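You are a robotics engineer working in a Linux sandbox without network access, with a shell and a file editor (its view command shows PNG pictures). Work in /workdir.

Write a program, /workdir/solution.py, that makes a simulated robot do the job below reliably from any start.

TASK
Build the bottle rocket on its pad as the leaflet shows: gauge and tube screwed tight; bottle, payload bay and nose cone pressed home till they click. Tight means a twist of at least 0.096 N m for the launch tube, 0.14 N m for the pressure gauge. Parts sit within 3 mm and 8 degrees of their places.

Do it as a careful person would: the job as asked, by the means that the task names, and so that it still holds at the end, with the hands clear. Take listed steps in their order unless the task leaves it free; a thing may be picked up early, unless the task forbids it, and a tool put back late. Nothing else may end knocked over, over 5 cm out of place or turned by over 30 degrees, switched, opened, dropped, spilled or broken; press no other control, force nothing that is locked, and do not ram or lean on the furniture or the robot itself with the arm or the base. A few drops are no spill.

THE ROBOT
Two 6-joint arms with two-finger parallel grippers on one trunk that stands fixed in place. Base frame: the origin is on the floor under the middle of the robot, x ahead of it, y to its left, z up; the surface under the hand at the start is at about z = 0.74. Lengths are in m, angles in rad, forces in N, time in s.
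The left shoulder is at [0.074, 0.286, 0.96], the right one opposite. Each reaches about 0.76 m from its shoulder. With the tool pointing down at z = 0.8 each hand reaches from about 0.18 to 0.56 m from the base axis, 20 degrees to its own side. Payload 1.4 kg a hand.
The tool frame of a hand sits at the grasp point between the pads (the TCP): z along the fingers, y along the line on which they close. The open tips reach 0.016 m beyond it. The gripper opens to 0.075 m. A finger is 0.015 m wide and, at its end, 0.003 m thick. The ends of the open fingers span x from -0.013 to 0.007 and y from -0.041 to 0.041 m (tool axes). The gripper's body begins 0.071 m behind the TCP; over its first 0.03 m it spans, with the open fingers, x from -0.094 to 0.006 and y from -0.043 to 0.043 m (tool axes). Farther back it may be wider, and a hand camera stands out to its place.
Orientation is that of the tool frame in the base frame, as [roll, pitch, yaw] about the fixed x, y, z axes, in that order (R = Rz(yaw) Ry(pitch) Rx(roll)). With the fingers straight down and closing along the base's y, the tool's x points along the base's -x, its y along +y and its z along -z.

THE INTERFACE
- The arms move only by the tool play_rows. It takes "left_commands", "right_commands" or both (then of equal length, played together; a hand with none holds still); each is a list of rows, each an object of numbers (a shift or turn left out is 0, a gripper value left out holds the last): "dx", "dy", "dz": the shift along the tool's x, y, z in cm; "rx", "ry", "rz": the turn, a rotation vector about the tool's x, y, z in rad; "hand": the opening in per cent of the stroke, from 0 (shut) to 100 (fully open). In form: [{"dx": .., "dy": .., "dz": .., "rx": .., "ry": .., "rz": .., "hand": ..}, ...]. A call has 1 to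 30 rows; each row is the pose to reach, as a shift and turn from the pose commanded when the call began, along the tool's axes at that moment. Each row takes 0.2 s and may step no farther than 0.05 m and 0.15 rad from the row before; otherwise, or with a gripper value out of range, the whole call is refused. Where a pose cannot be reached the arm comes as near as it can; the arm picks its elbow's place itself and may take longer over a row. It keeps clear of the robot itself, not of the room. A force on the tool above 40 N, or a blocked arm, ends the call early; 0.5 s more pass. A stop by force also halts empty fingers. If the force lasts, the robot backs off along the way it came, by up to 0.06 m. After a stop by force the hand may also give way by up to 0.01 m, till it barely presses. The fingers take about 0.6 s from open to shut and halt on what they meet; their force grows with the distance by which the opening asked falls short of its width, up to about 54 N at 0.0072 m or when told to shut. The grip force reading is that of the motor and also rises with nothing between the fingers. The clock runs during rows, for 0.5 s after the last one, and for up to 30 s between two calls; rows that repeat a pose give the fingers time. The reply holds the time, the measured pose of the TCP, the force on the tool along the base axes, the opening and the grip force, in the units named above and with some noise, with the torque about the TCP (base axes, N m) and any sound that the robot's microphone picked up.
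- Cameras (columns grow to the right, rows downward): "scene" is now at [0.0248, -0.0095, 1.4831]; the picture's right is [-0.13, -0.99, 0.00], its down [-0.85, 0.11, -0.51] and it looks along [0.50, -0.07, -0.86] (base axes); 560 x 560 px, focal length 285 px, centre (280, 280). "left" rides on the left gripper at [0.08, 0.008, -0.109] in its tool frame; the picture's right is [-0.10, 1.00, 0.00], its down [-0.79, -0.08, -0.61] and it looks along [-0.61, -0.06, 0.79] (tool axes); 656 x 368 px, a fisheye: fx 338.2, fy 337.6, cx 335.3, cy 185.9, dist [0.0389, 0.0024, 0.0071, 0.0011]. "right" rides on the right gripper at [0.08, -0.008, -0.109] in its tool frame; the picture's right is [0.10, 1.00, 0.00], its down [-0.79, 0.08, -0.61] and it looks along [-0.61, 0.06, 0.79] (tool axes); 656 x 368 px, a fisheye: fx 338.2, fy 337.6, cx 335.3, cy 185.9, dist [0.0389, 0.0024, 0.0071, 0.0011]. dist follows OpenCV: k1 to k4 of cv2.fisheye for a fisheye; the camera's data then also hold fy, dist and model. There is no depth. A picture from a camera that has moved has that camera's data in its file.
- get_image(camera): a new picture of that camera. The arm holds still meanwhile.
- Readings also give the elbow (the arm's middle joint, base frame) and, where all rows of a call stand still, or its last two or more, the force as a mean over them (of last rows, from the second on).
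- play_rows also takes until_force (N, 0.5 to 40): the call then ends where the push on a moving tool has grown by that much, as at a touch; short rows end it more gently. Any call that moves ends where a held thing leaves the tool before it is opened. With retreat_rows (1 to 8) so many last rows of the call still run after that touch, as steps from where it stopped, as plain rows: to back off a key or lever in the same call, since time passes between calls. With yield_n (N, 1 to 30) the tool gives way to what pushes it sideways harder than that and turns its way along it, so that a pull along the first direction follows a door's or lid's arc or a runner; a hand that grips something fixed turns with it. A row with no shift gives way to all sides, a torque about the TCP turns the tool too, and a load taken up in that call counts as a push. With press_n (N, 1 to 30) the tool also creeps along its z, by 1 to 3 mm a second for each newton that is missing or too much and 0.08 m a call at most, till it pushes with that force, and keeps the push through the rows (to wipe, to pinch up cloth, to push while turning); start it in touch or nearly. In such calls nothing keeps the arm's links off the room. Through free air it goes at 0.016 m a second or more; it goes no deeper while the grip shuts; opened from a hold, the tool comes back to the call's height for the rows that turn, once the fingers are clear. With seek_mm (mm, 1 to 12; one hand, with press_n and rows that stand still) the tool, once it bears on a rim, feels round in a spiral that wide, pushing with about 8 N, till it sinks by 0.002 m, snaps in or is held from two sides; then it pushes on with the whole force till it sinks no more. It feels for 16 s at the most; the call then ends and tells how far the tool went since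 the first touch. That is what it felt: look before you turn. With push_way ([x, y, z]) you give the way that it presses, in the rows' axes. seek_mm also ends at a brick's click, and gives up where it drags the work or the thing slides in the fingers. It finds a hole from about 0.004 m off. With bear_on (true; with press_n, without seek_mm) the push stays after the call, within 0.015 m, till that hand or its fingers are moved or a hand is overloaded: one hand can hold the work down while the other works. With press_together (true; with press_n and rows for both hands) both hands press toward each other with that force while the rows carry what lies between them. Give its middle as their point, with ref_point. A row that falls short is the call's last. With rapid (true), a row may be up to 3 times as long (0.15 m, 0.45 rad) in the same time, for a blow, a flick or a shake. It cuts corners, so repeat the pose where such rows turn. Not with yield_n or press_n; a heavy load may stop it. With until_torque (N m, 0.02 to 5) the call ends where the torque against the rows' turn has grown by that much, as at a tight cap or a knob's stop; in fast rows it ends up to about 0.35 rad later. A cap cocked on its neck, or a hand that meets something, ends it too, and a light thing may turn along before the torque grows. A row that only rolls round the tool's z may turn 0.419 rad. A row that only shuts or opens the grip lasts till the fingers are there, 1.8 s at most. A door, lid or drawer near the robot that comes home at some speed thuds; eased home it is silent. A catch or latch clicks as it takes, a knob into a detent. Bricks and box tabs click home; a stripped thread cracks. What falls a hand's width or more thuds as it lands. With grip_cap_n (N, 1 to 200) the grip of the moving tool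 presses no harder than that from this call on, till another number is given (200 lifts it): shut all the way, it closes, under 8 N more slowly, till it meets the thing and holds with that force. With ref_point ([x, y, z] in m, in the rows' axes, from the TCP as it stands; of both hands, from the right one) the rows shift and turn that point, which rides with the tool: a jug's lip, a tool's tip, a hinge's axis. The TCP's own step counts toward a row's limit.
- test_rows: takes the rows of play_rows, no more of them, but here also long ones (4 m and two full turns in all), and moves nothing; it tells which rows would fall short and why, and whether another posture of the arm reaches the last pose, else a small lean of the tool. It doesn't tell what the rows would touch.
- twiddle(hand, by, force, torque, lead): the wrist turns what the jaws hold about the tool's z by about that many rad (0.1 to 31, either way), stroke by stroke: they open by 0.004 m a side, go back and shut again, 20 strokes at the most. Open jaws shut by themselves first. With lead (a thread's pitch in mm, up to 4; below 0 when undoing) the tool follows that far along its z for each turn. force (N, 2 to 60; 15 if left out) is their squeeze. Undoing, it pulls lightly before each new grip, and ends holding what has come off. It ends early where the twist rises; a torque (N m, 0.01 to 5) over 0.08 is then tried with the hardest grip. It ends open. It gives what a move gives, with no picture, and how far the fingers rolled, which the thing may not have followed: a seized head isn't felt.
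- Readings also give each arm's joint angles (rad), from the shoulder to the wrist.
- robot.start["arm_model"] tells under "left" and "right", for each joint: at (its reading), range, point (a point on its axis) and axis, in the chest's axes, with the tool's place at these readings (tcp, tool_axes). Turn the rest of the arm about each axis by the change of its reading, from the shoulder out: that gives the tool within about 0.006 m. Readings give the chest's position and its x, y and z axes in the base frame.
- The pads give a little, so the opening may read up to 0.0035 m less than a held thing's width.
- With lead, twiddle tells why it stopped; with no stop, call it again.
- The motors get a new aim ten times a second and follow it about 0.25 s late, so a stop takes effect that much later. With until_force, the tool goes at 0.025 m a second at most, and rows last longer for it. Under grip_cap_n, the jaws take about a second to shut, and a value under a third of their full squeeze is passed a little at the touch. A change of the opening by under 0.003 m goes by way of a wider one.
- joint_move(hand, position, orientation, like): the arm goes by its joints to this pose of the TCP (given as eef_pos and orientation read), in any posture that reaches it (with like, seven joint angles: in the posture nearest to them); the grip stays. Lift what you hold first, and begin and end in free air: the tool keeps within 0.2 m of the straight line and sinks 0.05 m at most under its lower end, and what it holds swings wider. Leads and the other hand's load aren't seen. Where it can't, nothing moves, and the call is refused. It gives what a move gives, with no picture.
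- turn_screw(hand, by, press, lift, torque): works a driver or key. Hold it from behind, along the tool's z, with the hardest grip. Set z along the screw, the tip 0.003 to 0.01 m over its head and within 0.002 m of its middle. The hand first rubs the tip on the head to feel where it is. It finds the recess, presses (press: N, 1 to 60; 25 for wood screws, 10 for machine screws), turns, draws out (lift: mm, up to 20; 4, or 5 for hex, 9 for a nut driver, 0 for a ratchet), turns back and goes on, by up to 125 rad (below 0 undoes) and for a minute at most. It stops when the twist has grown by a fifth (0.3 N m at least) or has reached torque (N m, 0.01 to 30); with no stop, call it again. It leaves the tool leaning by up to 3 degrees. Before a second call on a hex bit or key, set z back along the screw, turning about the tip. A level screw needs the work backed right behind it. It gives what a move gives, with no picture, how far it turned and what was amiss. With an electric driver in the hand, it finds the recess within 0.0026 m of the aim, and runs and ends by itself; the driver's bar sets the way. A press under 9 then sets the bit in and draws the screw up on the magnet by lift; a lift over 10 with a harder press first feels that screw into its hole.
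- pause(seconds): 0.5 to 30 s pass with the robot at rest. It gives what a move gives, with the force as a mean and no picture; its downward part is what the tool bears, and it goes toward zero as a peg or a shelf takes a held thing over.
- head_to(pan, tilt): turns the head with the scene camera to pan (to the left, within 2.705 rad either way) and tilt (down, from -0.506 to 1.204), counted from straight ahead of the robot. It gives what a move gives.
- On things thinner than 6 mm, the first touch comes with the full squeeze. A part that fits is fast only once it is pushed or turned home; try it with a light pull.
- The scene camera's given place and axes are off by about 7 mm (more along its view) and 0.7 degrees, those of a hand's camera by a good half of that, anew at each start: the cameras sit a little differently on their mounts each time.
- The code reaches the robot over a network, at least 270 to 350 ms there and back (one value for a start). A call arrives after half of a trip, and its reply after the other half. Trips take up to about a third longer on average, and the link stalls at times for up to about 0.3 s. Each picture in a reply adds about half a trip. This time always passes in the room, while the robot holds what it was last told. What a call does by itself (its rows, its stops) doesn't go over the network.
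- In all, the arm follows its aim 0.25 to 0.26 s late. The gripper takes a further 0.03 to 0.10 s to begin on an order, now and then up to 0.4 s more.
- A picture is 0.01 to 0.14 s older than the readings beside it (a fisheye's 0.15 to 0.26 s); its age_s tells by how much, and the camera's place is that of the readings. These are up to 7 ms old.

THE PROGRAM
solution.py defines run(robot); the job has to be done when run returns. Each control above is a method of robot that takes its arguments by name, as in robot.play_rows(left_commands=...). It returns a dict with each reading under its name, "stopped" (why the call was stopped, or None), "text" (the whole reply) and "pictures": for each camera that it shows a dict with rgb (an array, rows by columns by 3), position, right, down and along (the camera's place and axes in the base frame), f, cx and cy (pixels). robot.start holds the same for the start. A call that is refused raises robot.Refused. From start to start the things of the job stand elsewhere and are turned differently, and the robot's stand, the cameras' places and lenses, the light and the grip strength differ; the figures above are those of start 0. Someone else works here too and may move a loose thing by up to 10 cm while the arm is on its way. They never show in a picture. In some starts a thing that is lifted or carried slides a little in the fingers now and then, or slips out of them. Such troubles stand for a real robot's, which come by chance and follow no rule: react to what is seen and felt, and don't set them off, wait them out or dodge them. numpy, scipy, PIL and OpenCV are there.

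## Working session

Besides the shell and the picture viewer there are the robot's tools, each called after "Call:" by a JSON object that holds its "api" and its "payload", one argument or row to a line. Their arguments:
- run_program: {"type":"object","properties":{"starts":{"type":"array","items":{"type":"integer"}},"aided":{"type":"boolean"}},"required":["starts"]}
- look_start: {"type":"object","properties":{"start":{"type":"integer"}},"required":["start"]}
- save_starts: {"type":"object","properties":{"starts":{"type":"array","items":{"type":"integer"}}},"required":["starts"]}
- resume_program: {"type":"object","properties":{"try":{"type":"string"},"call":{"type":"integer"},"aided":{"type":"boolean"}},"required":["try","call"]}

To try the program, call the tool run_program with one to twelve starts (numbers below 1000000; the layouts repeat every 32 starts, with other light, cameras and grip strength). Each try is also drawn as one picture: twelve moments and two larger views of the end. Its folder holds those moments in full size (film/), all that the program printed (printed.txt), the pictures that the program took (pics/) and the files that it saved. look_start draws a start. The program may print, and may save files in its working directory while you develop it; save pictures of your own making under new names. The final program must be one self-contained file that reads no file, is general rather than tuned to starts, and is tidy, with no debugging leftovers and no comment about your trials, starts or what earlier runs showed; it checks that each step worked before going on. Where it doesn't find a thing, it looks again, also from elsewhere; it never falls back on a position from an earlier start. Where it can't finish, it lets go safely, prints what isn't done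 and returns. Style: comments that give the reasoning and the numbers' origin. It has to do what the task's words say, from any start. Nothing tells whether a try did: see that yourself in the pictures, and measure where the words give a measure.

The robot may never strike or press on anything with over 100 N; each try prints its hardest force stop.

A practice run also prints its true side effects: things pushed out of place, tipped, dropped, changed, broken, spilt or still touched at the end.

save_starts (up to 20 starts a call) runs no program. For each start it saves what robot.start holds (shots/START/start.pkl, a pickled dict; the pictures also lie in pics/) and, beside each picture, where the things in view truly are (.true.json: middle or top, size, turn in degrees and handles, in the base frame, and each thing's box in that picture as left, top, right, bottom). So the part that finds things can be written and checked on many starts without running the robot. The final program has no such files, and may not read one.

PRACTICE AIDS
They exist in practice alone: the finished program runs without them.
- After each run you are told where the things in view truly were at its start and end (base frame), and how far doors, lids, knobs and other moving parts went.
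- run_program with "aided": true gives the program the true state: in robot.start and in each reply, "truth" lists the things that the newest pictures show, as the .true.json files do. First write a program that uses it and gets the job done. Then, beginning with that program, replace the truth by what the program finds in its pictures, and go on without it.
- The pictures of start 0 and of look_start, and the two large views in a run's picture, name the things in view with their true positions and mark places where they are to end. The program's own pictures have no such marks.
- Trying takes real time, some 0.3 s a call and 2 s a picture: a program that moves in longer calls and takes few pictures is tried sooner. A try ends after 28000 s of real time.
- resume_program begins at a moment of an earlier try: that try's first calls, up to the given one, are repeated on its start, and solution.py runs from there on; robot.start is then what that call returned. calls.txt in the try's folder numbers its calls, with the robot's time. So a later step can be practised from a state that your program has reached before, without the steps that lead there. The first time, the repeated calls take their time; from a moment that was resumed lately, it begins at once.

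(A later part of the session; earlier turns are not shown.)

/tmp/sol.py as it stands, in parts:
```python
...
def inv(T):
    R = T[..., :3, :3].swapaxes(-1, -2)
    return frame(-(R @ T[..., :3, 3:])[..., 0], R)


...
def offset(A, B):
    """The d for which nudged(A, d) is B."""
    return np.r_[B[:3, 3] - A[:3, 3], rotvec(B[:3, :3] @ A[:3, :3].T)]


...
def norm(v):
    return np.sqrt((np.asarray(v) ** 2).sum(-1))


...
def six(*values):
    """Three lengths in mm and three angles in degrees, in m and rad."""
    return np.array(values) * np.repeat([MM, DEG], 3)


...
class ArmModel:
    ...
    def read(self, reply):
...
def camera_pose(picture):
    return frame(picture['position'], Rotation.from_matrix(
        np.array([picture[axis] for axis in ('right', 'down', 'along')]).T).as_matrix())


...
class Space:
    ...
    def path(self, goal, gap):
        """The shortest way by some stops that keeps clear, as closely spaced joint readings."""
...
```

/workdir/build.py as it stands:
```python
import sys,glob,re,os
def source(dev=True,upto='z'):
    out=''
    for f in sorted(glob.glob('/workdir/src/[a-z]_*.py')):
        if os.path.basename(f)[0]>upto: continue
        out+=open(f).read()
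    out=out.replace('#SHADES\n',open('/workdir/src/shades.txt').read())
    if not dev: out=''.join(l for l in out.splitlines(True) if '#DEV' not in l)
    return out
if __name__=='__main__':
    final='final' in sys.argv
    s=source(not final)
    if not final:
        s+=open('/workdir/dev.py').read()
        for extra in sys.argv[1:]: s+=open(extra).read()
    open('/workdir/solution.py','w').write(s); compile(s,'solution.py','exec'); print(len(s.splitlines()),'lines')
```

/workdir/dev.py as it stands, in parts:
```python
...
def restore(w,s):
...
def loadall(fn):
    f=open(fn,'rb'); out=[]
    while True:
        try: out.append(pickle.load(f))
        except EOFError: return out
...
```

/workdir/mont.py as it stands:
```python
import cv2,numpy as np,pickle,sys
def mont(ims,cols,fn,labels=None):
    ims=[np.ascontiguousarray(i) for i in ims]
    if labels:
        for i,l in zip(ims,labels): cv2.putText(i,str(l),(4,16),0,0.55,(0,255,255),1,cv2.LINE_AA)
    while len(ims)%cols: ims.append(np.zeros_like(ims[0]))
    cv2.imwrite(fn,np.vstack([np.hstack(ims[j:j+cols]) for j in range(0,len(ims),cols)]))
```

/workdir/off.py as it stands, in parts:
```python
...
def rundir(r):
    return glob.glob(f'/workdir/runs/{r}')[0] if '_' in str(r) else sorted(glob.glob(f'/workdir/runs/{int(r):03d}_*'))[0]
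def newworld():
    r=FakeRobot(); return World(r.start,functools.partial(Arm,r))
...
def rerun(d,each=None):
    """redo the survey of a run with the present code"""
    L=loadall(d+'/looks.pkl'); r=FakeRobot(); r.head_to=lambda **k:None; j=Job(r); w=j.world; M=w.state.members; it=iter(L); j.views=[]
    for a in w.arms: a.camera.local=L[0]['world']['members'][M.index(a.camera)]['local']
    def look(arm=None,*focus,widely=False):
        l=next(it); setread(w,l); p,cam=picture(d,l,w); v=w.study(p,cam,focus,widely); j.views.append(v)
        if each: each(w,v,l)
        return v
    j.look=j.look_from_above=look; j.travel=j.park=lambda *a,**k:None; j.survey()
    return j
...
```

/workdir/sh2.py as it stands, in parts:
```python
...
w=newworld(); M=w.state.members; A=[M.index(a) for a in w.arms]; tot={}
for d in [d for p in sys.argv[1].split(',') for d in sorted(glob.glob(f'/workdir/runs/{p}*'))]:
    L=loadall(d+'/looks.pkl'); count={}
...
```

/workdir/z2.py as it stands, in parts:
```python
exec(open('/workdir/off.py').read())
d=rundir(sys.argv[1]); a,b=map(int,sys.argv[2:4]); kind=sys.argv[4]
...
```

```bash
cd /workdir; export OMP_NUM_THREADS=1 OPENBLAS_NUM_THREADS=1; cat > z3.py <<'E'
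exec(open('/workdir/off.py').read())
d=rundir(sys.argv[1]); a,b=map(int,sys.argv[2:4])
for m in loadall(d+'/moves.pkl'):
    if a<=m['n']<=b: print(m['n'],m['arm'][0],m['rows'],'read',m['read'][:3,3]*1e3,'lag',offset(m['read'],m['cmd'])/six(*[1]*6),'q',m['q'].round(2).tolist(),m['force'],m['stopped'])
for l in loadall(d+'/looks.pkl'):
    if a<=l['n']<=b:
        w=newworld(); restore(w,l['world']); cam=w.state.members[l['camera']]; A=cam.parent
        print(l['n'],'cam moved',offset(A.reading@newworld().state.members[l['camera']].local,camera_pose(l['pic']))/six(*[1]*6),l['pic'].get('age_s'))
E
python3 z3.py 061_start206 148 157; sed -n 149,156p runs/061_start206/calls.txt
cat > z4.py <<'E'
# how far does the camera's given place differ from the last reading's?
exec(open('/workdir/off.py').read())
for d in [d for p in sys.argv[1].split(',') for d in sorted(glob.glob(f'/workdir/runs/{p}*'))]:
    w=newworld(); M=w.state.members; base={}; out=[]
    for l in loadall(d+'/looks.pkl'):
        cam=M[l['camera']]
        if cam is w.head_camera: continue
        R=l['world']['members'][M.index(cam.parent)]['reading']; L=inv(R)@camera_pose(l['pic']); b=base.setdefault(l['camera'],L); o=offset(b,L)/six(*[1]*6)
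        if norm(o[:3])>1 or norm(o[3:])>.3: out.append(f"{l['n']}:{norm(o[:3]):.0f}/{norm(o[3:]):.1f}")
    print(os.path.basename(d),*out)
E
python3 z4.py 061,057
```

```text
148 l 6 read [748.7  76.7 800.2] lag [-0.   0.8  1.3  0.  -0.2 -0.2] q [-0.39, 1.43, 0.66, -0.14, 1.21, -0.1] [-0.7 -0.3  0.4] False
149 l 4 read [747.1  78.  824.2] lag [ 2.1  0.6  8.5 -0.1 -0.4 -0.1] q [-0.39, 1.36, 0.69, -0.09, 1.22, -0.09] [-0.9 -0.9 -1.6] False
151 l 8 read [524.3 -45.9 859.4] lag [-0.9 -1.2 -5.9  0.5  1.1  0.1] q [-0.8, 0.77, 1.62, -0.25, 0.93, -0.28] [-4.8  3.5  2. ] False
153 l 1 read [514.6 -30.3 834.7] lag [  9.2 -16.2  15.1  -4.8  -2.6  -0.5] q [-0.8, 0.79, 1.63, -0.19, 0.91, -0.26] [-3.1  3.8  0.9] False
154 l 1 read [518.9 -32.1 836.1] lag [ 10.5 -24.5  20.4  -7.   -3.1  -1.6] q [-0.8, 0.81, 1.62, -0.21, 0.89, -0.25] [-4.9  7.5  0.4] False
155 r 19 read [ 608.1 -122.4  857.6] lag [-2.4  0.3 -1.7  0.2  0.5  0.4] q [0.23, 1.09, 0.69, 0.96, 1.09, -0.92] [-6.  -1.7 -0.7] False
150 cam moved [-0.8  0.7 -1.   0.1  0.1  0.1] 0.165
152 cam moved [-5.3  3.3 -6.7  1.3  1.4  0.2] 0.178
156 cam moved [ 0.7  0.3  0.  -0.2 -0.3  0.2] 0.16
157 cam moved [-0.4  1.5  0.1  0.2  0.   0.1] 0.166
149 311.1 s play_rows
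150 311.4 s get_image
151 314.7 s play_rows
152 315.0 s get_image
153 316.9 s play_rows
154 318.0 s play_rows
155 322.8 s play_rows
156 323.1 s get_image
061_start194 8:0/0.4 10:2/0.3 12:1/0.4 14:1/0.3 16:1/0.4 21:1/0.1 23:1/0.1 32:1/0.4 37:1/0.4 42:1/0.4 44:1/0.3 48:1/0.7 49:2/0.2 52:1/0.4 53:2/0.2 65:1/0.4 68:1/0.1 73:1/0.1 80:3/0.3 91:1/0.1 102:1/0.1 113:1/0.2 123:1/0.2 147:1/0.1 158:2/0.1 162:1/0.4 167:1/0.4 172:1/0.3 174:1/0.4 178:1/0.3 182:1/0.4 195:0/0.4 197:1/0.5 201:1/0.3 211:1/0.3 219:1/0.3 227:1/0.3 239:1/0.4 250:1/0.4 253:1/0.4 260:1/0.3 266:1/0.3 268:2/0.4 273:1/0.3 274:2/0.1 278:1/0.4 279:2/0.2 281:1/0.4 282:1/0.2 285:1/0.3 289:1/0.4 295:1/0.4 297:1/0.4 298:2/0.3 301:1/0.4 306:1/0.3 313:1/0.4 315:1/0.3 316:2/0.2 319:1/0.5 324:1/0.4 331:3/0.5 333:3/0.5 334:1/0.2 337:1/0.2
061_start199 8:1/0.4 10:1/0.2 21:1/0.3 23:2/0.2 25:0/0.3 36:1/0.3 41:1/0.3 47:2/0.2 48:2/0.1 51:1/0.1 52:2/0.1 64:2/0.3 67:1/0.2 72:2/0.2 79:2/0.1 87:2/0.1 95:2/0.2 102:1/0.2 109:2/0.2 127:2/0.2 139:2/0.1 143:1/0.3 164:2/0.2 168:2/0.2 180:1/0.2 232:1/0.2 238:1/0.2 243:1/0.1 245:1/0.2 250:1/0.2 251:2/0.2 256:2/0.2 259:3/0.2 262:1/0.2 267:1/0.2 272:1/0.2 280:2/0.2 285:2/0.2 288:2/0.1 291:1/0.3 297:2/0.2 304:1/0.3 306:1/0.3 311:1/0.3 312:2/0.1 316:1/0.2 317:1/0.1 320:2/0.2 336:1/0.1 343:1/0.1 344:2/0.2 349:2/0.2 351:1/0.2 352:2/0.2 355:2/0.3 362:1/0.1 370:2/0.1 375:1/0.2 376:1/0.2
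061_start202 12:1/0.1 53:1/0.2 84:1/0.2 92:2/0.2 120:1/0.3 141:2/0.5 144:2/0.1 163:1/0.3 164:1/0.3 197:2/0.1 217:2/0.1 258:2/0.2 274:1/0.3 277:1/0.3 300:1/0.1
061_start203 8:1/0.0 10:2/0.1 14:2/0.2 16:1/0.2 27:1/0.2 36:2/0.2 42:1/0.2 47:2/0.3 50:1/0.2 51:2/0.3 58:2/0.2 59:2/0.3 63:2/0.3 77:1/0.1 80:2/0.2 85:1/0.1 94:2/0.1 104:2/0.2 111:1/0.1 119:2/0.2 127:1/0.1 144:1/0.1 156:1/0.2 165:2/0.2 169:1/0.1 176:1/0.2 184:1/0.2 189:2/0.4 193:2/0.4 207:1/0.1 220:2/0.1 234:1/0.1 244:2/0.1 256:1/0.2 266:1/0.2 270:1/0.2 274:2/0.2 280:2/0.1 282:1/0.1 287:1/0.1 292:2/0.2 293:1/0.2 295:2/0.2 296:1/0.2 299:2/0.6 304:1/0.1 310:1/0.2 312:3/0.3 317:1/0.1 318:1/0.1 322:2/0.2 323:1/0.2 325:2/0.2 329:1/0.2 336:1/0.1 341:1/0.1 343:1/0.1 348:1/0.2 349:1/0.2 353:1/0.2 356:1/0.2 360:2/0.3 372:2/0.2 374:1/0.4 380:2/0.1 385:1/0.2 387:1/0.2 391:1/0.4
061_start204 8:1/0.1 10:1/0.1 16:1/0.3 23:2/0.1 32:1/0.1 37:2/0.2 48:1/0.0 49:3/0.2 52:1/0.1 53:3/0.2 64:1/0.1 136:1/0.1 154:1/0.0 159:1/0.3 163:1/0.3 177:1/0.2 206:1/0.2 229:1/0.1 233:1/0.0 242:1/0.1 247:1/0.1 248:2/0.2 251:1/0.1 252:2/0.2 257:2/0.2 260:1/0.2 262:1/0.1 263:2/0.3 265:1/0.1 266:1/0.3 271:2/0.1 276:2/0.1 279:1/0.1 286:1/0.3 296:1/0.3 300:2/0.1 305:1/0.2 311:1/0.1 314:1/0.1 315:2/0.3 320:1/0.2 322:1/0.4 325:1/0.2 328:1/0.1 330:2/0.2 341:1/0.2 345:1/0.4 360:1/0.1 361:1/0.2 363:1/0.1 367:1/0.2 375:1/0.1 383:2/0.2 389:1/0.0 390:2/0.2 405:1/0.2 418:1/0.2
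061_start205 10:1/0.2 62:1/0.2 64:1/0.2 68:1/0.2 85:1/0.2 92:1/0.2 109:1/0.2 125:2/0.3 153:2/0.2 191:1/0.2 193:2/0.1 198:1/0.1 206:2/0.3 208:1/0.1 213:1/0.1 223:2/0.3 229:1/0.1 234:1/0.2 236:3/0.2 255:1/0.2 259:1/0.2 271:1/0.1 277:1/0.4 284:1/0.2 292:1/0.1 300:2/0.1 312:2/0.1 350:1/0.2 353:1/0.2 357:1/0.3 362:1/0.0 374:1/0.2 377:1/0.4 380:2/0.1 386:1/0.1 399:1/0.2 401:1/0.2 402:2/0.2 411:1/0.2 422:1/0.2 427:1/0.2 433:2/0.2 439:1/0.3 443:1/0.2 449:2/0.1
061_start206 23:0/0.3 31:1/0.3 47:1/0.2 48:2/0.1 52:1/0.1 63:1/0.2 65:2/0.3 85:3/0.4 92:1/0.2 106:2/0.2 123:1/0.3 137:1/0.1 143:1/0.1 150:1/0.1 152:9/2.0 157:1/0.3 160:1/0.2 161:1/0.3 167:1/0.2 168:2/0.3 171:1/0.1 172:2/0.3 180:1/0.1 181:2/0.4 187:2/0.4 190:1/0.2 191:2/0.4 198:1/0.2 199:2/0.4 202:1/0.1 203:2/0.4 210:2/0.4 211:2/0.4 216:1/0.2 217:2/0.4 220:1/0.3 221:2/0.4 229:2/0.3 230:2/0.4 234:2/0.4 243:2/0.2 244:2/0.4 249:2/0.2 250:2/0.3 253:2/0.2 254:2/0.3 261:2/0.3 262:2/0.3 265:1/0.1 266:2/0.3 273:2/0.1 274:2/0.3 277:1/0.2 278:2/0.3 287:1/0.2 288:2/0.3 294:2/0.2 297:2/0.2 299:2/0.2 302:1/0.1 304:2/0.2 307:2/0.1 310:2/0.1 315:1/0.2 317:2/0.1 320:2/0.1 323:2/0.2 325:2/0.1 328:2/0.2
061_start207 8:1/0.1 14:1/0.2 16:1/0.2 21:1/0.2 23:1/0.2 42:1/0.3 48:0/0.3 60:1/0.3 61:1/0.2 64:1/0.1 65:1/0.2 77:1/0.2 79:1/0.3 94:1/0.2 110:2/0.3 117:1/0.2 143:1/0.2 153:2/0.2 173:1/0.3 178:1/0.2 182:1/0.2 191:1/0.2 194:1/0.2 195:1/0.2 224:1/0.3 228:2/0.3 244:2/0.4 251:2/0.4 257:1/0.2 264:2/0.5 277:1/0.2 297:1/0.3 304:0/0.3 314:1/0.2 317:1/0.2 321:1/0.3 340:2/0.4 349:1/0.2 351:2/0.4 361:1/0.2 364:1/0.2 368:1/0.2 385:2/0.2 398:1/0.2
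061_start209 8:1/0.4 12:1/0.4 16:1/0.3 21:1/0.0 23:2/0.4 32:1/0.3 36:1/0.3 43:2/0.7 47:1/0.5 48:1/0.1 51:1/0.4 52:1/0.1 65:2/0.3 79:1/0.4 88:1/0.4 103:1/0.3 111:1/0.3 130:1/0.3 140:1/0.4 143:2/0.3 151:1/0.4 157:1/0.3 159:1/0.3 163:1/0.3 164:2/0.1 167:1/0.3 168:2/0.1 176:1/0.3 177:3/0.4 180:1/0.3 181:3/0.4 209:1/0.4 213:2/0.1 220:1/0.0 227:1/0.1 234:1/0.1 248:1/0.1 255:2/0.1 280:1/0.1 284:1/0.4 287:1/0.4 304:1/0.3 310:1/0.4 323:1/0.2 326:2/0.4 328:1/0.3 347:2/0.4 352:1/0.3 360:1/0.5 362:1/0.4 367:1/0.3 372:1/0.4 375:1/0.4 376:1/0.1 379:2/0.5 384:2/0.5 392:1/0.5 394:1/0.4 399:1/0.4 404:1/0.4 407:1/0.4 408:1/0.1 418:1/0.4 424:0/0.4 426:1/0.4 431:1/0.3
061_start211 12:2/0.4 21:2/0.2 25:0/0.3 29:0/0.3 31:1/0.3 39:1/0.3 43:1/0.4 49:1/0.3 50:1/0.2 53:1/0.4 54:1/0.2 65:2/0.2 68:2/0.2 74:1/0.2 81:1/0.3 116:1/0.4 134:1/0.3 148:3/0.6 159:1/0.2 161:1/0.3 165:1/0.2 166:2/0.3 169:1/0.2 170:2/0.3 184:1/0.2 249:1/0.4 262:1/0.4 265:0/0.3 270:1/0.2 275:1/0.4 277:0/0.3 283:0/0.3 287:1/0.2 290:2/0.4 292:2/0.2 294:0/0.3 297:1/0.2 302:1/0.3 305:1/0.2 307:1/0.4 309:0/0.3 319:1/0.3 329:0/0.4 332:1/0.3 334:1/0.2 337:1/0.3 339:1/0.3 351:1/0.3 356:2/0.3 361:0/0.4 366:1/0.1 369:2/0.2 371:1/0.4 379:1/0.3 381:0/0.4 385:0/0.3 389:1/0.3 391:1/0.4
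061_start213 45:1/0.0 50:3/0.6 54:3/0.6 70:2/0.2 75:1/0.1 90:1/0.1 113:1/0.1 131:2/0.1 155:1/0.2 157:1/0.3 173:1/0.1 175:1/0.0 179:1/0.1 183:2/0.1 200:1/0.1 211:1/0.1 240:1/0.1 253:1/0.3 255:1/0.1 260:1/0.1 277:1/0.3 280:1/0.1 281:1/0.3 383:1/0.1 386:1/0.1 400:1/0.1 402:1/0.3 407:1/0.1 408:2/0.3 412:1/0.1 413:2/0.3 417:1/0.1 428:1/0.2 434:1/0.1 445:1/0.1 447:1/0.4 452:1/0.2 457:1/0.1 459:1/0.1 469:1/0.1 472:1/0.1 473:1/0.1 476:1/0.2 485:1/0.2 492:1/0.1 493:2/0.2 497:2/0.1 498:2/0.2 500:2/0.1 501:2/0.3 513:1/0.1 521:2/0.2
061_start214 8:1/0.1 10:2/0.3 21:1/0.3 25:1/0.2 29:1/0.1 36:0/0.3 40:1/0.2 53:1/0.1 56:2/0.3 57:1/0.1 78:1/0.2 93:1/0.3 100:1/0.2 108:1/0.1 118:1/0.4 133:1/0.2 146:1/0.2 165:1/0.3 169:1/0.3 181:1/0.1 222:2/0.2 281:1/0.1 291:1/0.2 294:1/0.2 309:1/0.3 323:1/0.1 342:1/0.0 347:1/0.4 379:1/0.2 384:1/0.2 390:1/0.2 397:1/0.1 405:1/0.1
057_start128 8:2/0.3 16:1/0.3 32:1/0.2 44:2/0.1 46:2/0.5 50:4/0.3 51:2/0.1 54:1/0.2 55:2/0.1 64:2/0.1 67:2/0.5 68:2/0.2 80:2/0.3 83:1/0.2 88:1/0.2 104:1/0.2 112:1/0.3 121:0/0.4 128:1/0.3 160:2/0.2 194:1/0.1 197:1/0.1 209:1/0.2 217:2/0.4 227:1/0.2 238:1/0.2 251:1/0.1 265:2/0.2 267:1/0.2 290:1/0.1 298:1/0.2 305:1/0.2 313:1/0.1 317:1/0.1 330:2/0.1 352:1/0.2 356:2/0.2 373:2/0.2 383:2/0.2 387:1/0.2 388:2/0.3 392:2/0.3 414:2/0.3 415:1/0.0 418:1/0.2 432:1/0.3 436:1/0.3 462:1/0.1 478:1/0.4 483:1/0.2 487:1/0.2 500:1/0.2 504:1/0.2 524:2/0.2 546:1/0.4 567:3/0.5 583:1/0.2 587:1/0.2 607:1/0.2 609:1/0.2 628:1/0.2 629:1/0.1 632:1/0.1 633:1/0.1 656:2/0.1 657:1/0.2 658:2/0.1 659:1/0.2 675:1/0.2 679:3/0.7 702:1/0.2 706:1/0.2 712:1/0.2 717:2/0.2 719:2/0.2 723:2/0.4 727:1/0.2 737:3/0.3 752:1/0.1 756:1/0.5 770:2/0.2 781:1/0.1 800:1/0.3 801:1/0.2 805:1/0.2 814:1/0.2 818:1/0.1 829:1/0.2 837:1/0.3 841:1/0.3 854:1/0.3 856:1/0.3 859:1/0.3 860:1/0.1
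057_start129 8:1/0.2 16:1/0.2 50:1/0.4 66:1/0.3 78:1/0.3 87:1/0.2 94:1/0.2 104:1/0.2 114:1/0.5 125:1/0.2 133:1/0.2 182:1/0.2 186:1/0.2 199:1/0.3 207:1/0.2 215:1/0.2 223:1/0.1 256:2/0.2 259:1/0.1 272:1/0.2 277:1/0.1 281:1/0.1 295:2/0.1 296:1/0.1 298:3/0.2 299:1/0.1 301:3/0.3 326:1/0.3 334:1/0.3 339:1/0.2 343:1/0.2 360:1/0.3 361:1/0.1 363:1/0.3 364:1/0.1 366:2/0.3 370:1/0.2 383:1/0.3 387:1/0.3 391:1/0.3 415:1/0.2 423:1/0.1 433:2/0.3 438:2/0.3 445:1/0.3 463:1/0.3 467:1/0.3 480:1/0.4 481:1/0.3 484:1/0.4 491:1/0.2 495:1/0.2 503:1/0.3 507:1/0.2 523:3/0.4 531:1/0.3 538:2/0.8 540:1/0.4 586:2/0.1 592:2/0.2 593:1/0.3 597:1/0.3 615:2/0.3 619:2/0.3 640:2/0.3 644:2/0.2 657:1/0.2 662:1/0.3 666:2/0.3 686:2/0.2 690:1/0.1 708:1/0.1 710:2/0.3 725:1/0.2 729:1/0.2 749:2/0.2 751:2/0.2 760:1/0.2 764:1/0.2 770:1/0.3 804:1/0.1 824:1/0.3 825:1/0.3 829:1/0.3 847:2/0.2 872:1/0.3 882:1/0.2 904:2/0.1 913:1/0.3 916:1/0.2 918:2/0.0 924:0/0.4 931:1/0.1 943:1/0.0 948:1/0.2 952:1/0.2 961:1/0.2 962:1/0.1 982:1/0.3 986:1/0.2 1002:1/0.2 1004:1/0.2 1007:1/0.2 1008:2/0.1
057_start131 12:1/0.2 14:1/0.2 23:1/0.1 25:1/0.3 50:1/0.4 51:2/0.2 55:2/0.2 146:1/0.3 160:1/0.2 164:1/0.2 165:2/0.1 168:1/0.2 169:2/0.1 185:2/0.2 190:1/0.2 197:1/0.3 205:2/0.2 211:2/0.2 220:1/0.2 228:2/0.3 242:2/0.2 253:1/0.2 256:1/0.1 265:1/0.2 270:2/0.1 272:2/0.2 281:2/0.1 284:1/0.1 296:1/0.1 302:1/0.2 303:1/0.3 306:1/0.1 307:1/0.3 318:1/0.2 321:1/0.2 335:1/0.2 337:2/0.3 345:2/0.1 348:1/0.3 349:2/0.1 362:2/0.2 363:1/0.2 366:2/0.2 372:1/0.2 378:1/0.2 380:2/0.2 387:2/0.1 391:2/0.1 402:2/0.2 403:1/0.2 406:2/0.2 410:1/0.3 420:1/0.4 434:1/0.2 438:2/0.2 439:2/0.3 442:1/0.3 443:2/0.3 459:1/0.3 460:2/0.3 463:1/0.3 464:2/0.4 483:1/0.3 484:2/0.4 488:2/0.4 511:2/0.3 512:1/0.3 515:1/0.1 520:1/0.1 526:1/0.2 528:1/0.2 533:1/0.1 537:1/0.1 559:2/0.1 560:1/0.2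 563:2/0.3 569:2/0.1 580:1/0.1 583:1/0.3 596:1/0.4 600:1/0.4 620:1/0.3 624:1/0.3 625:1/0.2 643:1/0.2 646:1/0.2 647:1/0.2 672:1/0.2 673:1/0.3 676:1/0.2 682:2/0.2 697:1/0.3 703:1/0.2 711:1/0.2 713:0/0.4 718:1/0.2 725:1/0.2 727:1/0.2 731:1/0.2 732:2/0.0 736:2/0.0 757:2/0.1 758:1/0.2 759:2/0.1 760:1/0.2 763:2/0.1 769:1/0.1 774:1/0.1 780:1/0.2 781:2/0.1 784:1/0.2 785:2/0.1 807:2/0.1 808:2/0.2 809:2/0.1 810:2/0.2 818:1/0.2 822:1/0.2 824:2/0.1 828:1/0.1 829:1/0.1 853:1/0.2 858:1/0.3 862:2/0.2 864:3/0.1 868:3/0.3 869:1/0.0 872:2/0.4 873:1/0.0 886:1/0.3 903:1/0.3 907:1/0.2 921:1/0.4 922:1/0.3 925:1/0.3 933:1/0.1 940:2/0.2 942:2/0.3 947:2/0.2 948:2/0.1 951:1/0.1 952:3/0.3 966:1/0.1 967:3/0.3 968:2/0.1 969:2/0.3 971:2/0.1 972:1/0.1
057_start132 12:1/0.2 21:1/0.2 23:1/0.1 32:1/0.2 48:2/0.2 52:2/0.2 78:1/0.4 127:2/0.2 140:2/0.2 152:1/0.3 154:1/0.3 159:2/0.1 163:2/0.1 221:1/0.2 225:1/0.1 230:1/0.1 235:1/0.3 237:2/0.2 241:1/0.1 242:1/0.2 246:2/0.2 247:1/0.1 249:1/0.2 250:2/0.2 253:1/0.2 268:1/0.3 269:1/0.2 273:1/0.2 286:1/0.2 297:1/0.2 302:1/0.3 304:1/0.2 311:1/0.2 312:2/0.2 316:2/0.2 329:1/0.2 330:1/0.2 352:2/0.2 356:2/0.2 368:2/0.3 371:1/0.3 376:1/0.2 380:1/0.2 382:1/0.4 387:1/0.2 390:1/0.1 391:1/0.2 408:2/0.2 434:1/0.3 492:1/0.3 495:2/0.3 499:2/0.2 500:1/0.2 503:2/0.2 504:1/0.2 527:1/0.3 528:2/0.3 531:2/0.3 536:2/0.2 540:2/0.2 542:2/0.1 546:1/0.2 550:1/0.1 551:1/0.3 568:2/0.2 569:1/0.3 572:1/0.2 573:1/0.3 594:2/0.4 595:1/0.2 614:1/0.2 620:1/0.1 631:2/0.3 635:2/0.4 636:1/0.2 639:2/0.2 640:1/0.2 656:2/0.3 657:1/0.3 660:2/0.3 661:1/0.3 676:2/0.2 677:1/0.3 680:2/0.4 681:1/0.3 694:2/0.3 695:2/0.3 698:2/0.2 699:2/0.3 716:2/0.2 717:2/0.4 720:2/0.2 721:2/0.4 744:2/0.4 745:1/0.3 746:2/0.4 747:1/0.2 764:1/0.2 765:1/0.2 767:2/0.5 774:1/0.2 778:1/0.3 780:1/0.3 784:1/0.2 785:2/0.2 788:1/0.3 789:2/0.2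 812:1/0.2 813:2/0.2 814:1/0.2 815:2/0.2 818:2/0.2 821:2/0.2 826:1/0.1 834:2/0.1 838:2/0.1 842:2/0.1 858:2/0.2 866:1/0.3 872:1/0.2 874:1/0.4 878:1/0.3 879:2/0.4 882:2/0.1 883:2/0.5 894:1/0.2 895:2/0.5 898:2/0.2 904:2/0.2 908:2/0.2 910:2/0.5 914:2/0.2 915:1/0.3 918:2/0.1 919:1/0.2 930:2/0.2 931:1/0.1 934:2/0.2 940:2/0.2 946:2/0.2 948:2/0.1 953:1/0.1 954:1/0.2 957:1/0.1 958:1/0.2 974:3/0.1 975:1/0.1 976:3/0.1 977:1/0.1 979:3/0.1 980:1/0.4
057_start133 12:1/0.3 23:2/0.2 42:1/0.1 48:2/0.1 49:2/0.1 53:2/0.1 66:1/0.1 87:2/0.1 97:3/0.3 126:1/0.1 133:2/0.2 183:1/0.1 193:1/0.2 199:1/0.2 200:2/0.1 204:2/0.1 216:1/0.1 240:1/0.2 248:1/0.4 273:1/0.2 294:1/0.1 295:1/0.1 298:1/0.0 299:1/0.1 312:1/0.1 313:1/0.1 321:1/0.1 325:1/0.1 341:1/0.2 353:1/0.1 355:1/0.1 362:1/0.1 366:1/0.2 379:1/0.0 402:1/0.1 405:1/0.1 406:1/0.2 418:1/0.2 427:1/0.1 433:2/0.2 438:1/0.1 442:1/0.1 463:2/0.1 497:1/0.1 499:2/0.1 504:1/0.2 507:1/0.1 508:1/0.2 520:2/0.1 521:1/0.2 524:1/0.1 525:1/0.2 535:1/0.2 538:1/0.1 539:1/0.2 559:1/0.2 560:1/0.1 563:1/0.3 580:2/0.2 585:1/0.0 594:2/0.1 598:1/0.1 599:1/0.2 602:1/0.1 603:1/0.2 617:1/0.1 618:1/0.2 621:1/0.2 622:1/0.2 643:1/0.3 660:1/0.2 663:3/0.4 669:1/0.1 673:2/0.0 675:2/0.1 679:1/0.1 680:1/0.1 684:1/0.1 704:2/0.1 705:1/0.1 706:2/0.1 707:1/0.1 729:1/0.1 733:1/0.1 756:1/0.1 757:1/0.1 759:1/0.1 762:1/0.1 773:1/0.1 778:2/0.1 782:2/0.1 797:2/0.1 817:2/0.2 822:1/0.3 825:1/0.1 826:1/0.3 836:1/0.3 840:1/0.1 845:1/0.1 853:1/0.1 855:2/0.1 865:1/0.1 876:1/0.2 888:1/0.2 892:1/0.2 903:1/0.2 906:1/0.1 919:1/0.1 925:1/0.1 928:1/0.1 929:1/0.2 948:1/0.2
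057_start134 21:1/0.4 23:2/0.3 29:1/0.4 31:1/0.2 49:1/0.1 53:2/0.1 67:1/0.3 73:3/0.2 88:1/0.3 119:2/0.4 135:1/0.2 178:1/0.2 182:1/0.2 198:1/0.2 204:1/0.2 211:1/0.2 226:1/0.4 245:1/0.3 254:1/0.2 262:1/0.3 286:1/0.3 289:3/0.3 302:1/0.2 329:1/0.3 333:2/0.3 353:1/0.8 354:1/0.1 358:1/0.1 369:2/0.2 373:2/0.3 377:1/0.1 388:2/0.2 391:1/0.2 392:2/0.2 413:2/0.1 414:1/0.2 417:1/0.2 436:2/0.1 440:2/0.1 461:2/0.1 471:1/0.2 508:1/0.2 512:2/0.3 518:1/0.2 528:1/0.2 529:1/0.4 533:1/0.4 553:2/0.4 555:2/0.4 577:1/0.3 586:1/0.2 625:1/0.3 642:1/0.4 646:1/0.3 650:1/0.2 685:1/0.4 708:1/0.2 719:1/0.2 725:1/0.3 791:1/0.2 792:1/0.1 793:1/0.2 794:1/0.1 796:1/0.2
057_start136 12:1/0.1 23:1/0.2 31:2/0.2 41:1/0.2 49:1/0.3 64:1/0.4 105:2/0.3 131:1/0.4 142:2/0.1 175:1/0.1 186:1/0.2 203:1/0.2 229:2/0.2 243:1/0.1 247:1/0.1 262:2/0.2 284:1/0.2 327:1/0.2 350:1/0.2 353:2/0.3 354:2/0.2 369:1/0.2 373:1/0.1 401:1/0.2 403:1/0.2 409:1/0.1 414:1/0.2 425:1/0.2 437:1/0.2 444:1/0.2 447:1/0.1 448:1/0.2 468:1/0.2 472:1/0.2 480:1/0.1 516:1/0.2 528:1/0.1 530:2/0.4 541:1/0.2 548:2/0.2 552:2/0.2 573:2/0.2 592:1/0.2 594:2/0.4 602:1/0.1 636:0/0.3 655:1/0.2 659:1/0.1 684:1/0.2 686:1/0.2 690:1/0.2 697:1/0.3 708:0/0.4 709:1/0.2 713:1/0.2 729:1/0.2 742:1/0.2 744:1/0.4 749:1/0.1 753:1/0.1 763:1/0.2 767:1/0.3 775:1/0.2 782:1/0.2 800:1/0.2 804:1/0.1 820:1/0.2 824:1/0.2 839:1/0.2 841:1/0.2 844:1/0.2
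057_start137 8:1/0.3 10:1/0.3 12:1/0.3 14:1/0.5 16:1/0.3 21:2/0.3 23:2/0.1 25:1/0.2 27:1/0.1 31:2/0.2 38:2/0.1 48:1/0.4 50:1/0.3 53:3/0.4 58:2/0.2 64:2/0.2 66:2/0.1 70:1/0.2 71:2/0.3 74:2/0.2 75:2/0.3 82:2/0.1 83:2/0.2 86:2/0.2 87:2/0.2 99:1/0.1 102:2/0.2 109:1/0.3 116:2/0.3 124:2/0.3 133:2/0.3 140:2/0.4 147:1/0.5 155:2/0.3 162:2/0.3 169:2/0.3 175:2/0.4 183:2/0.4 190:2/0.4 200:2/0.3 207:2/0.3 214:2/0.3 223:2/0.3 230:2/0.4 236:2/0.4 258:1/0.5 270:2/0.3 273:2/0.2 282:2/0.2 290:1/0.3 292:2/0.3 296:1/0.4 297:2/0.2 300:2/0.3 301:2/0.2 330:2/0.3 333:1/0.3 340:1/0.3 347:2/0.3 354:1/0.3 360:1/0.3 367:1/0.3 373:2/0.3 380:1/0.3 391:1/0.3 395:2/0.1 401:1/0.1 406:2/0.2 408:2/0.1 412:1/0.1 413:2/0.3 416:2/0.1 417:2/0.3 431:2/0.2 432:1/0.1 434:3/0.4 435:1/0.1 437:3/0.4 438:2/0.1 441:2/0.3 447:2/0.3 453:2/0.3 457:2/0.3 462:2/0.2 464:2/0.2 465:1/0.1 468:2/0.3 476:2/0.2 481:2/0.3 485:2/0.2 490:2/0.4 492:2/0.4 493:2/0.3 498:2/0.4 503:1/0.3 509:1/0.2 511:2/0.3 514:1/0.1 516:2/0.3 517:1/0.1 520:2/0.3 527:2/0.4 532:1/0.2 534:1/0.4 541:2/0.6 542:2/0.2 547:1/0.4 548:2/0.1 551:1/0.2 552:1/0.1 555:1/0.3 562:1/0.7 563:2/0.1 568:2/0.4 569:2/0.1 574:1/0.4 575:2/0.1 580:1/0.3 581:3/0.1 585:1/0.3 586:3/0.1 591:2/0.3 592:2/0.1 597:3/0.3 598:3/0.1 602:2/0.3 603:3/0.1 607:1/0.3 608:3/0.1 612:2/0.3 613:3/0.1 617:1/0.3 618:3/0.1 622:2/0.3 629:2/0.4 631:1/0.2 633:2/0.3 643:2/0.4 645:1/0.4 653:2/0.3 655:1/0.3 664:1/0.3 670:2/0.3 677:2/0.1 680:1/0.2 682:2/0.2 684:1/0.5 690:1/0.3 693:2/0.3 696:1/0.4 701:2/0.2 705:2/0.3 715:1/0.5 717:2/0.3 724:1/0.2 725:2/0.4 728:2/0.3 729:2/0.4 732:2/0.4 739:2/0.4 740:2/0.1 743:2/0.4 744:2/0.1 747:2/0.4 758:2/0.4 760:3/0.4 769:1/0.2 777:2/0.3 779:1/0.3 786:2/0.2 787:1/0.1 790:2/0.3 791:1/0.2 799:2/0.3 800:1/0.2 803:2/0.3 804:1/0.2 807:1/0.3 808:1/0.2 811:1/0.3 818:2/0.4 819:3/0.2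 822:2/0.3 823:3/0.2 831:2/0.3 832:3/0.2 835:2/0.3 836:3/0.2 849:2/0.3 850:3/0.2 853:1/0.3 861:2/0.2 867:1/0.3 869:2/0.5 875:1/0.4 876:3/0.4 879:1/0.3 880:3/0.4 891:2/0.3 892:3/0.4 895:2/0.2 901:2/0.1 908:2/0.1 910:2/0.2 914:2/0.0 915:2/0.4 918:2/0.1 919:2/0.4 924:2/0.2 925:2/0.4 928:2/0.1 929:2/0.4 945:2/0.1 946:2/0.5 949:2/0.1 950:2/0.5 971:2/0.6 972:1/0.1 975:2/0.5 980:2/0.3 989:2/0.2 991:1/0.4 999:1/0.3 1008:2/0.3 1011:2/0.2 1018:2/0.2 1022:2/0.2 1024:2/0.1 1028:2/0.1 1029:2/0.4 1032:2/0.1 1033:2/0.4 1049:1/0.2 1050:2/0.4 1053:2/0.1 1054:2/0.3 1070:2/0.1 1071:2/0.3 1074:2/0.1 1075:3/0.3 1092:1/0.1 1093:3/0.2 1096:1/0.1 1097:3/0.2 1109:3/0.2 1112:2/0.1 1113:3/0.2 1127:2/0.2 1128:3/0.2 1131:3/0.3 1132:3/0.2 1143:2/0.1 1144:3/0.2 1147:2/0.1 1148:3/0.2 1159:2/0.1 1160:3/0.2 1163:2/0.1 1164:3/0.2 1180:2/0.1 1181:3/0.2 1184:3/0.3 1185:3/0.2 1195:1/0.1 1196:3/0.2 1199:2/0.2 1200:3/0.2 1208:2/0.2 1209:3/0.2 1212:2/0.2 1213:3/0.2 1231:3/0.2 1234:2/0.1 1235:3/0.2 1248:2/0.3 1249:3/0.2 1252:2/0.2 1256:2/0.1 1257:2/0.2 1260:2/0.1 1261:2/0.2 1272:2/0.1 1273:2/0.2 1276:2/0.1 1277:2/0.2 1297:1/0.1 1298:2/0.3 1301:2/0.1 1302:2/0.3 1321:2/0.1 1322:2/0.3 1325:2/0.0 1326:2/0.3 1351:2/0.3 1352:2/0.2 1355:1/0.4 1359:1/0.4 1368:2/0.2 1370:2/0.4 1375:1/0.3 1384:1/0.2 1387:2/0.0 1394:2/0.1 1401:2/0.2 1403:2/0.1 1407:2/0.2 1408:1/0.4 1411:2/0.2
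057_start148 12:1/0.2 21:1/0.2 25:1/0.1 29:1/0.1 42:1/0.2 106:1/0.2 120:1/0.3 151:2/0.1 163:1/0.2 174:1/0.2 222:1/0.2 230:2/0.2 258:2/0.3 271:1/0.1 284:2/0.2 286:1/0.1 310:1/0.1 399:1/0.2 419:2/0.3 482:1/0.2 513:1/0.2 521:1/0.2 549:1/0.3 553:1/0.2 570:2/0.5 574:2/0.5 589:2/0.5 593:2/0.5 609:1/0.2 610:2/0.5 613:1/0.1 614:2/0.5 631:2/0.5 635:2/0.5 656:2/0.5 657:1/0.2 695:1/0.3 706:1/0.1 710:1/0.1 714:1/0.1 790:1/0.1 794:2/0.3 807:1/0.3 828:1/0.2 830:1/0.1 835:1/0.2 842:2/0.1 844:1/0.4 886:1/0.2 894:1/0.2 906:1/0.3 912:1/0.2 926:1/0.2 953:1/0.2 960:1/0.1 984:0/0.3 986:0/0.3 989:0/0.3
057_start155 21:1/0.1 23:2/0.3 25:1/0.3 29:1/0.2 46:1/0.3 51:1/0.1 55:1/0.1 65:1/0.1 68:2/0.2 69:1/0.1 87:2/0.3 92:2/0.2 99:1/0.2 107:2/0.3 115:2/0.2 122:2/0.2 131:2/0.2 145:2/0.3 158:2/0.2 162:0/0.3 175:1/0.3 182:2/0.3 186:2/0.3 199:1/0.4 202:2/0.1 206:2/0.2 213:3/0.3 221:3/0.4 229:2/0.3 238:2/0.1 248:1/0.2 251:1/0.2 266:1/0.1 272:1/0.2 273:1/0.3 276:1/0.3 277:1/0.3 294:1/0.3 309:1/0.4 311:2/0.2 318:1/0.2 319:2/0.2 322:1/0.4 323:2/0.3 336:1/0.3 337:2/0.3 354:1/0.5 361:2/0.3 365:2/0.4 377:2/0.4 388:1/0.2 394:1/0.2 396:1/0.2 404:1/0.2 429:2/0.2 433:2/0.2 439:1/0.2 441:1/0.1 445:2/0.3 449:2/0.2 470:1/0.2 471:2/0.2 474:1/0.2 481:2/0.0 494:1/0.1 500:2/0.1 505:2/0.1 515:1/0.1 538:1/0.1 546:1/0.1 557:1/0.1 559:2/0.3 565:2/0.1 569:2/0.2 571:1/0.1 576:1/0.4 580:1/0.3 600:1/0.3 601:1/0.2 602:1/0.3 603:1/0.2 606:2/0.3 611:1/0.4 615:1/0.3 621:1/0.3 622:2/0.4 626:2/0.4 648:2/0.4 650:2/0.4 653:2/0.1 668:2/0.2 674:2/0.1 678:1/0.2 698:1/0.1 701:1/0.1 711:1/0.2 715:1/0.1 739:0/0.4 746:1/0.3 751:1/0.2 755:1/0.2 767:1/0.2 770:1/0.2 775:1/0.1 780:1/0.1 782:1/0.1 787:1/0.2 788:1/0.3 791:2/0.2 792:1/0.4 808:1/0.4 809:1/0.2 810:1/0.4 811:1/0.2 813:1/0.4 814:2/0.2
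057_start156 12:1/0.1 21:1/0.2 23:2/0.2 57:2/0.1 65:2/0.2 70:2/0.1 77:2/0.2 81:2/0.2 93:1/0.1 95:2/0.1 101:3/0.3 109:2/0.2 120:3/0.2 128:4/0.4 135:2/0.1 143:3/0.3 153:2/0.1 165:2/0.1 177:2/0.1 181:1/0.4 189:1/0.1 199:1/0.2 200:2/0.1 204:2/0.1 213:2/0.1 217:2/0.1 239:1/0.1 256:1/0.2 286:1/0.2 299:1/0.2 301:1/0.2 305:1/0.2 306:1/0.1 309:1/0.1 310:1/0.2 315:1/0.2 318:1/0.1 321:1/0.3 336:1/0.1 342:2/0.3 343:2/0.5 347:2/0.5 364:2/0.5 366:1/0.2 367:2/0.5 369:1/0.2 370:1/0.2 373:1/0.2 378:1/0.1 392:1/0.1 396:1/0.1 397:2/0.1 400:1/0.1 401:2/0.1 417:1/0.1 419:1/0.1 420:1/0.1 422:1/0.1 423:1/0.1 439:1/0.3 451:7/1.9 458:1/0.1 462:1/0.1 463:2/0.1 466:2/0.1 472:2/0.1 479:2/0.2 483:1/0.1 488:2/0.2 492:1/0.2 508:2/0.2 511:1/0.0 537:2/0.1 541:2/0.1 555:2/0.2 580:1/0.1 581:2/0.2 584:1/0.1 585:2/0.2 597:2/0.3 600:1/0.6 607:1/0.1 613:2/0.1 615:1/0.1 623:2/0.2 639:1/0.1 640:1/0.2 643:2/0.1 644:1/0.2 666:2/0.2 667:2/0.1 678:2/0.1 682:2/0.1 689:2/0.3 693:2/0.3 714:2/0.4 718:1/0.1 722:1/0.1 726:1/0.2 733:1/0.2 737:1/0.1 758:1/0.1 762:1/0.2 766:1/0.1 774:1/0.2 776:2/0.1 780:1/0.1 781:2/0.2 784:2/0.1 785:1/0.2 807:2/0.2 809:2/0.2 812:1/0.2 818:1/0.2 829:2/0.4 852:2/0.1 856:2/0.2 877:2/0.2 879:2/0.2 882:1/0.1 893:1/0.1 900:2/0.2 904:2/0.2 920:2/0.3 933:1/0.1 941:2/0.3 945:1/0.2 946:2/0.2 949:1/0.1 950:2/0.2 961:2/0.3 975:2/0.2 979:1/0.2 980:1/0.2 983:3/0.6 984:1/0.2 995:2/0.2 1008:1/0.2 1010:1/0.2 1015:1/0.1 1016:1/0.1 1019:1/0.1 1020:1/0.1 1038:1/0.1 1041:2/0.1
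057_start157 12:1/0.5 21:1/0.2 23:1/0.2 25:1/0.3 40:2/0.2 46:1/0.1 52:1/0.3 58:2/0.2 62:1/0.2 66:1/0.2 82:1/0.3 88:1/0.2 98:1/0.4 106:1/0.3 114:2/0.3 121:1/0.3 129:2/0.4 147:2/0.2 155:1/0.4 166:1/0.2 177:1/0.2 178:2/0.3 182:2/0.3 193:1/0.2 196:2/0.3 200:1/0.3 207:2/0.2 216:1/0.3 225:2/0.3 235:2/0.3 244:2/0.3 269:1/0.2 274:2/0.3 278:2/0.3 292:3/0.3 293:2/0.3 297:2/0.2 298:2/0.2 300:2/0.3 301:1/0.3 315:1/0.3 318:1/0.2 321:1/0.2 327:1/0.3 337:1/0.1 338:1/0.2 341:1/0.1 342:1/0.2 345:1/0.3 349:1/0.3 355:1/0.3 361:1/0.3 362:1/0.2 365:2/0.2 366:1/0.2 382:2/0.2 385:2/0.4 388:2/0.3 403:1/0.2 405:2/0.3 432:1/0.3 439:1/0.2 442:1/0.2 446:1/0.2 452:2/0.1 463:2/0.3 467:2/0.3 479:2/0.3 480:1/0.3 496:2/0.3 503:1/0.2 504:2/0.1 508:2/0.1 522:2/0.1 525:1/0.2 532:1/0.2 561:1/0.1 570:1/0.4 577:1/0.3 585:1/0.2 632:1/0.3 635:1/0.3 644:1/0.3 646:1/0.2 650:1/0.3 651:1/0.3 654:2/0.1 655:2/0.3 675:2/0.4 676:2/0.3 684:2/0.3 690:2/0.4 692:2/0.2 700:1/0.1 747:1/0.2 778:1/0.3 783:2/0.3 785:1/0.2 789:3/0.1 790:1/0.2 793:2/0.3 794:2/0.4 808:2/0.3 809:2/0.4 812:1/0.2 813:2/0.4 827:1/0.2 828:2/0.4 831:1/0.2 832:2/0.4 846:1/0.2 847:2/0.4 850:2/0.2 851:2/0.4 867:2/0.1 868:2/0.4 872:2/0.4 892:2/0.4 893:1/0.3 894:2/0.4 895:1/0.3 898:2/0.4 908:2/0.3 913:1/0.2 919:1/0.2 920:2/0.1 923:1/0.1 924:2/0.1 948:2/0.1 950:2/0.1 953:1/0.1 962:1/0.2 968:1/0.2 974:1/0.2 975:1/0.2 979:1/0.2 998:1/0.2 999:1/0.3 1002:1/0.3 1011:1/0.3 1017:1/0.3 1053:1/0.1 1055:2/0.2 1059:1/0.2 1060:1/0.2 1064:1/0.2 1075:1/0.2 1090:1/0.3 1092:1/0.2 1097:1/0.2 1118:1/0.2 1121:1/0.1
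```

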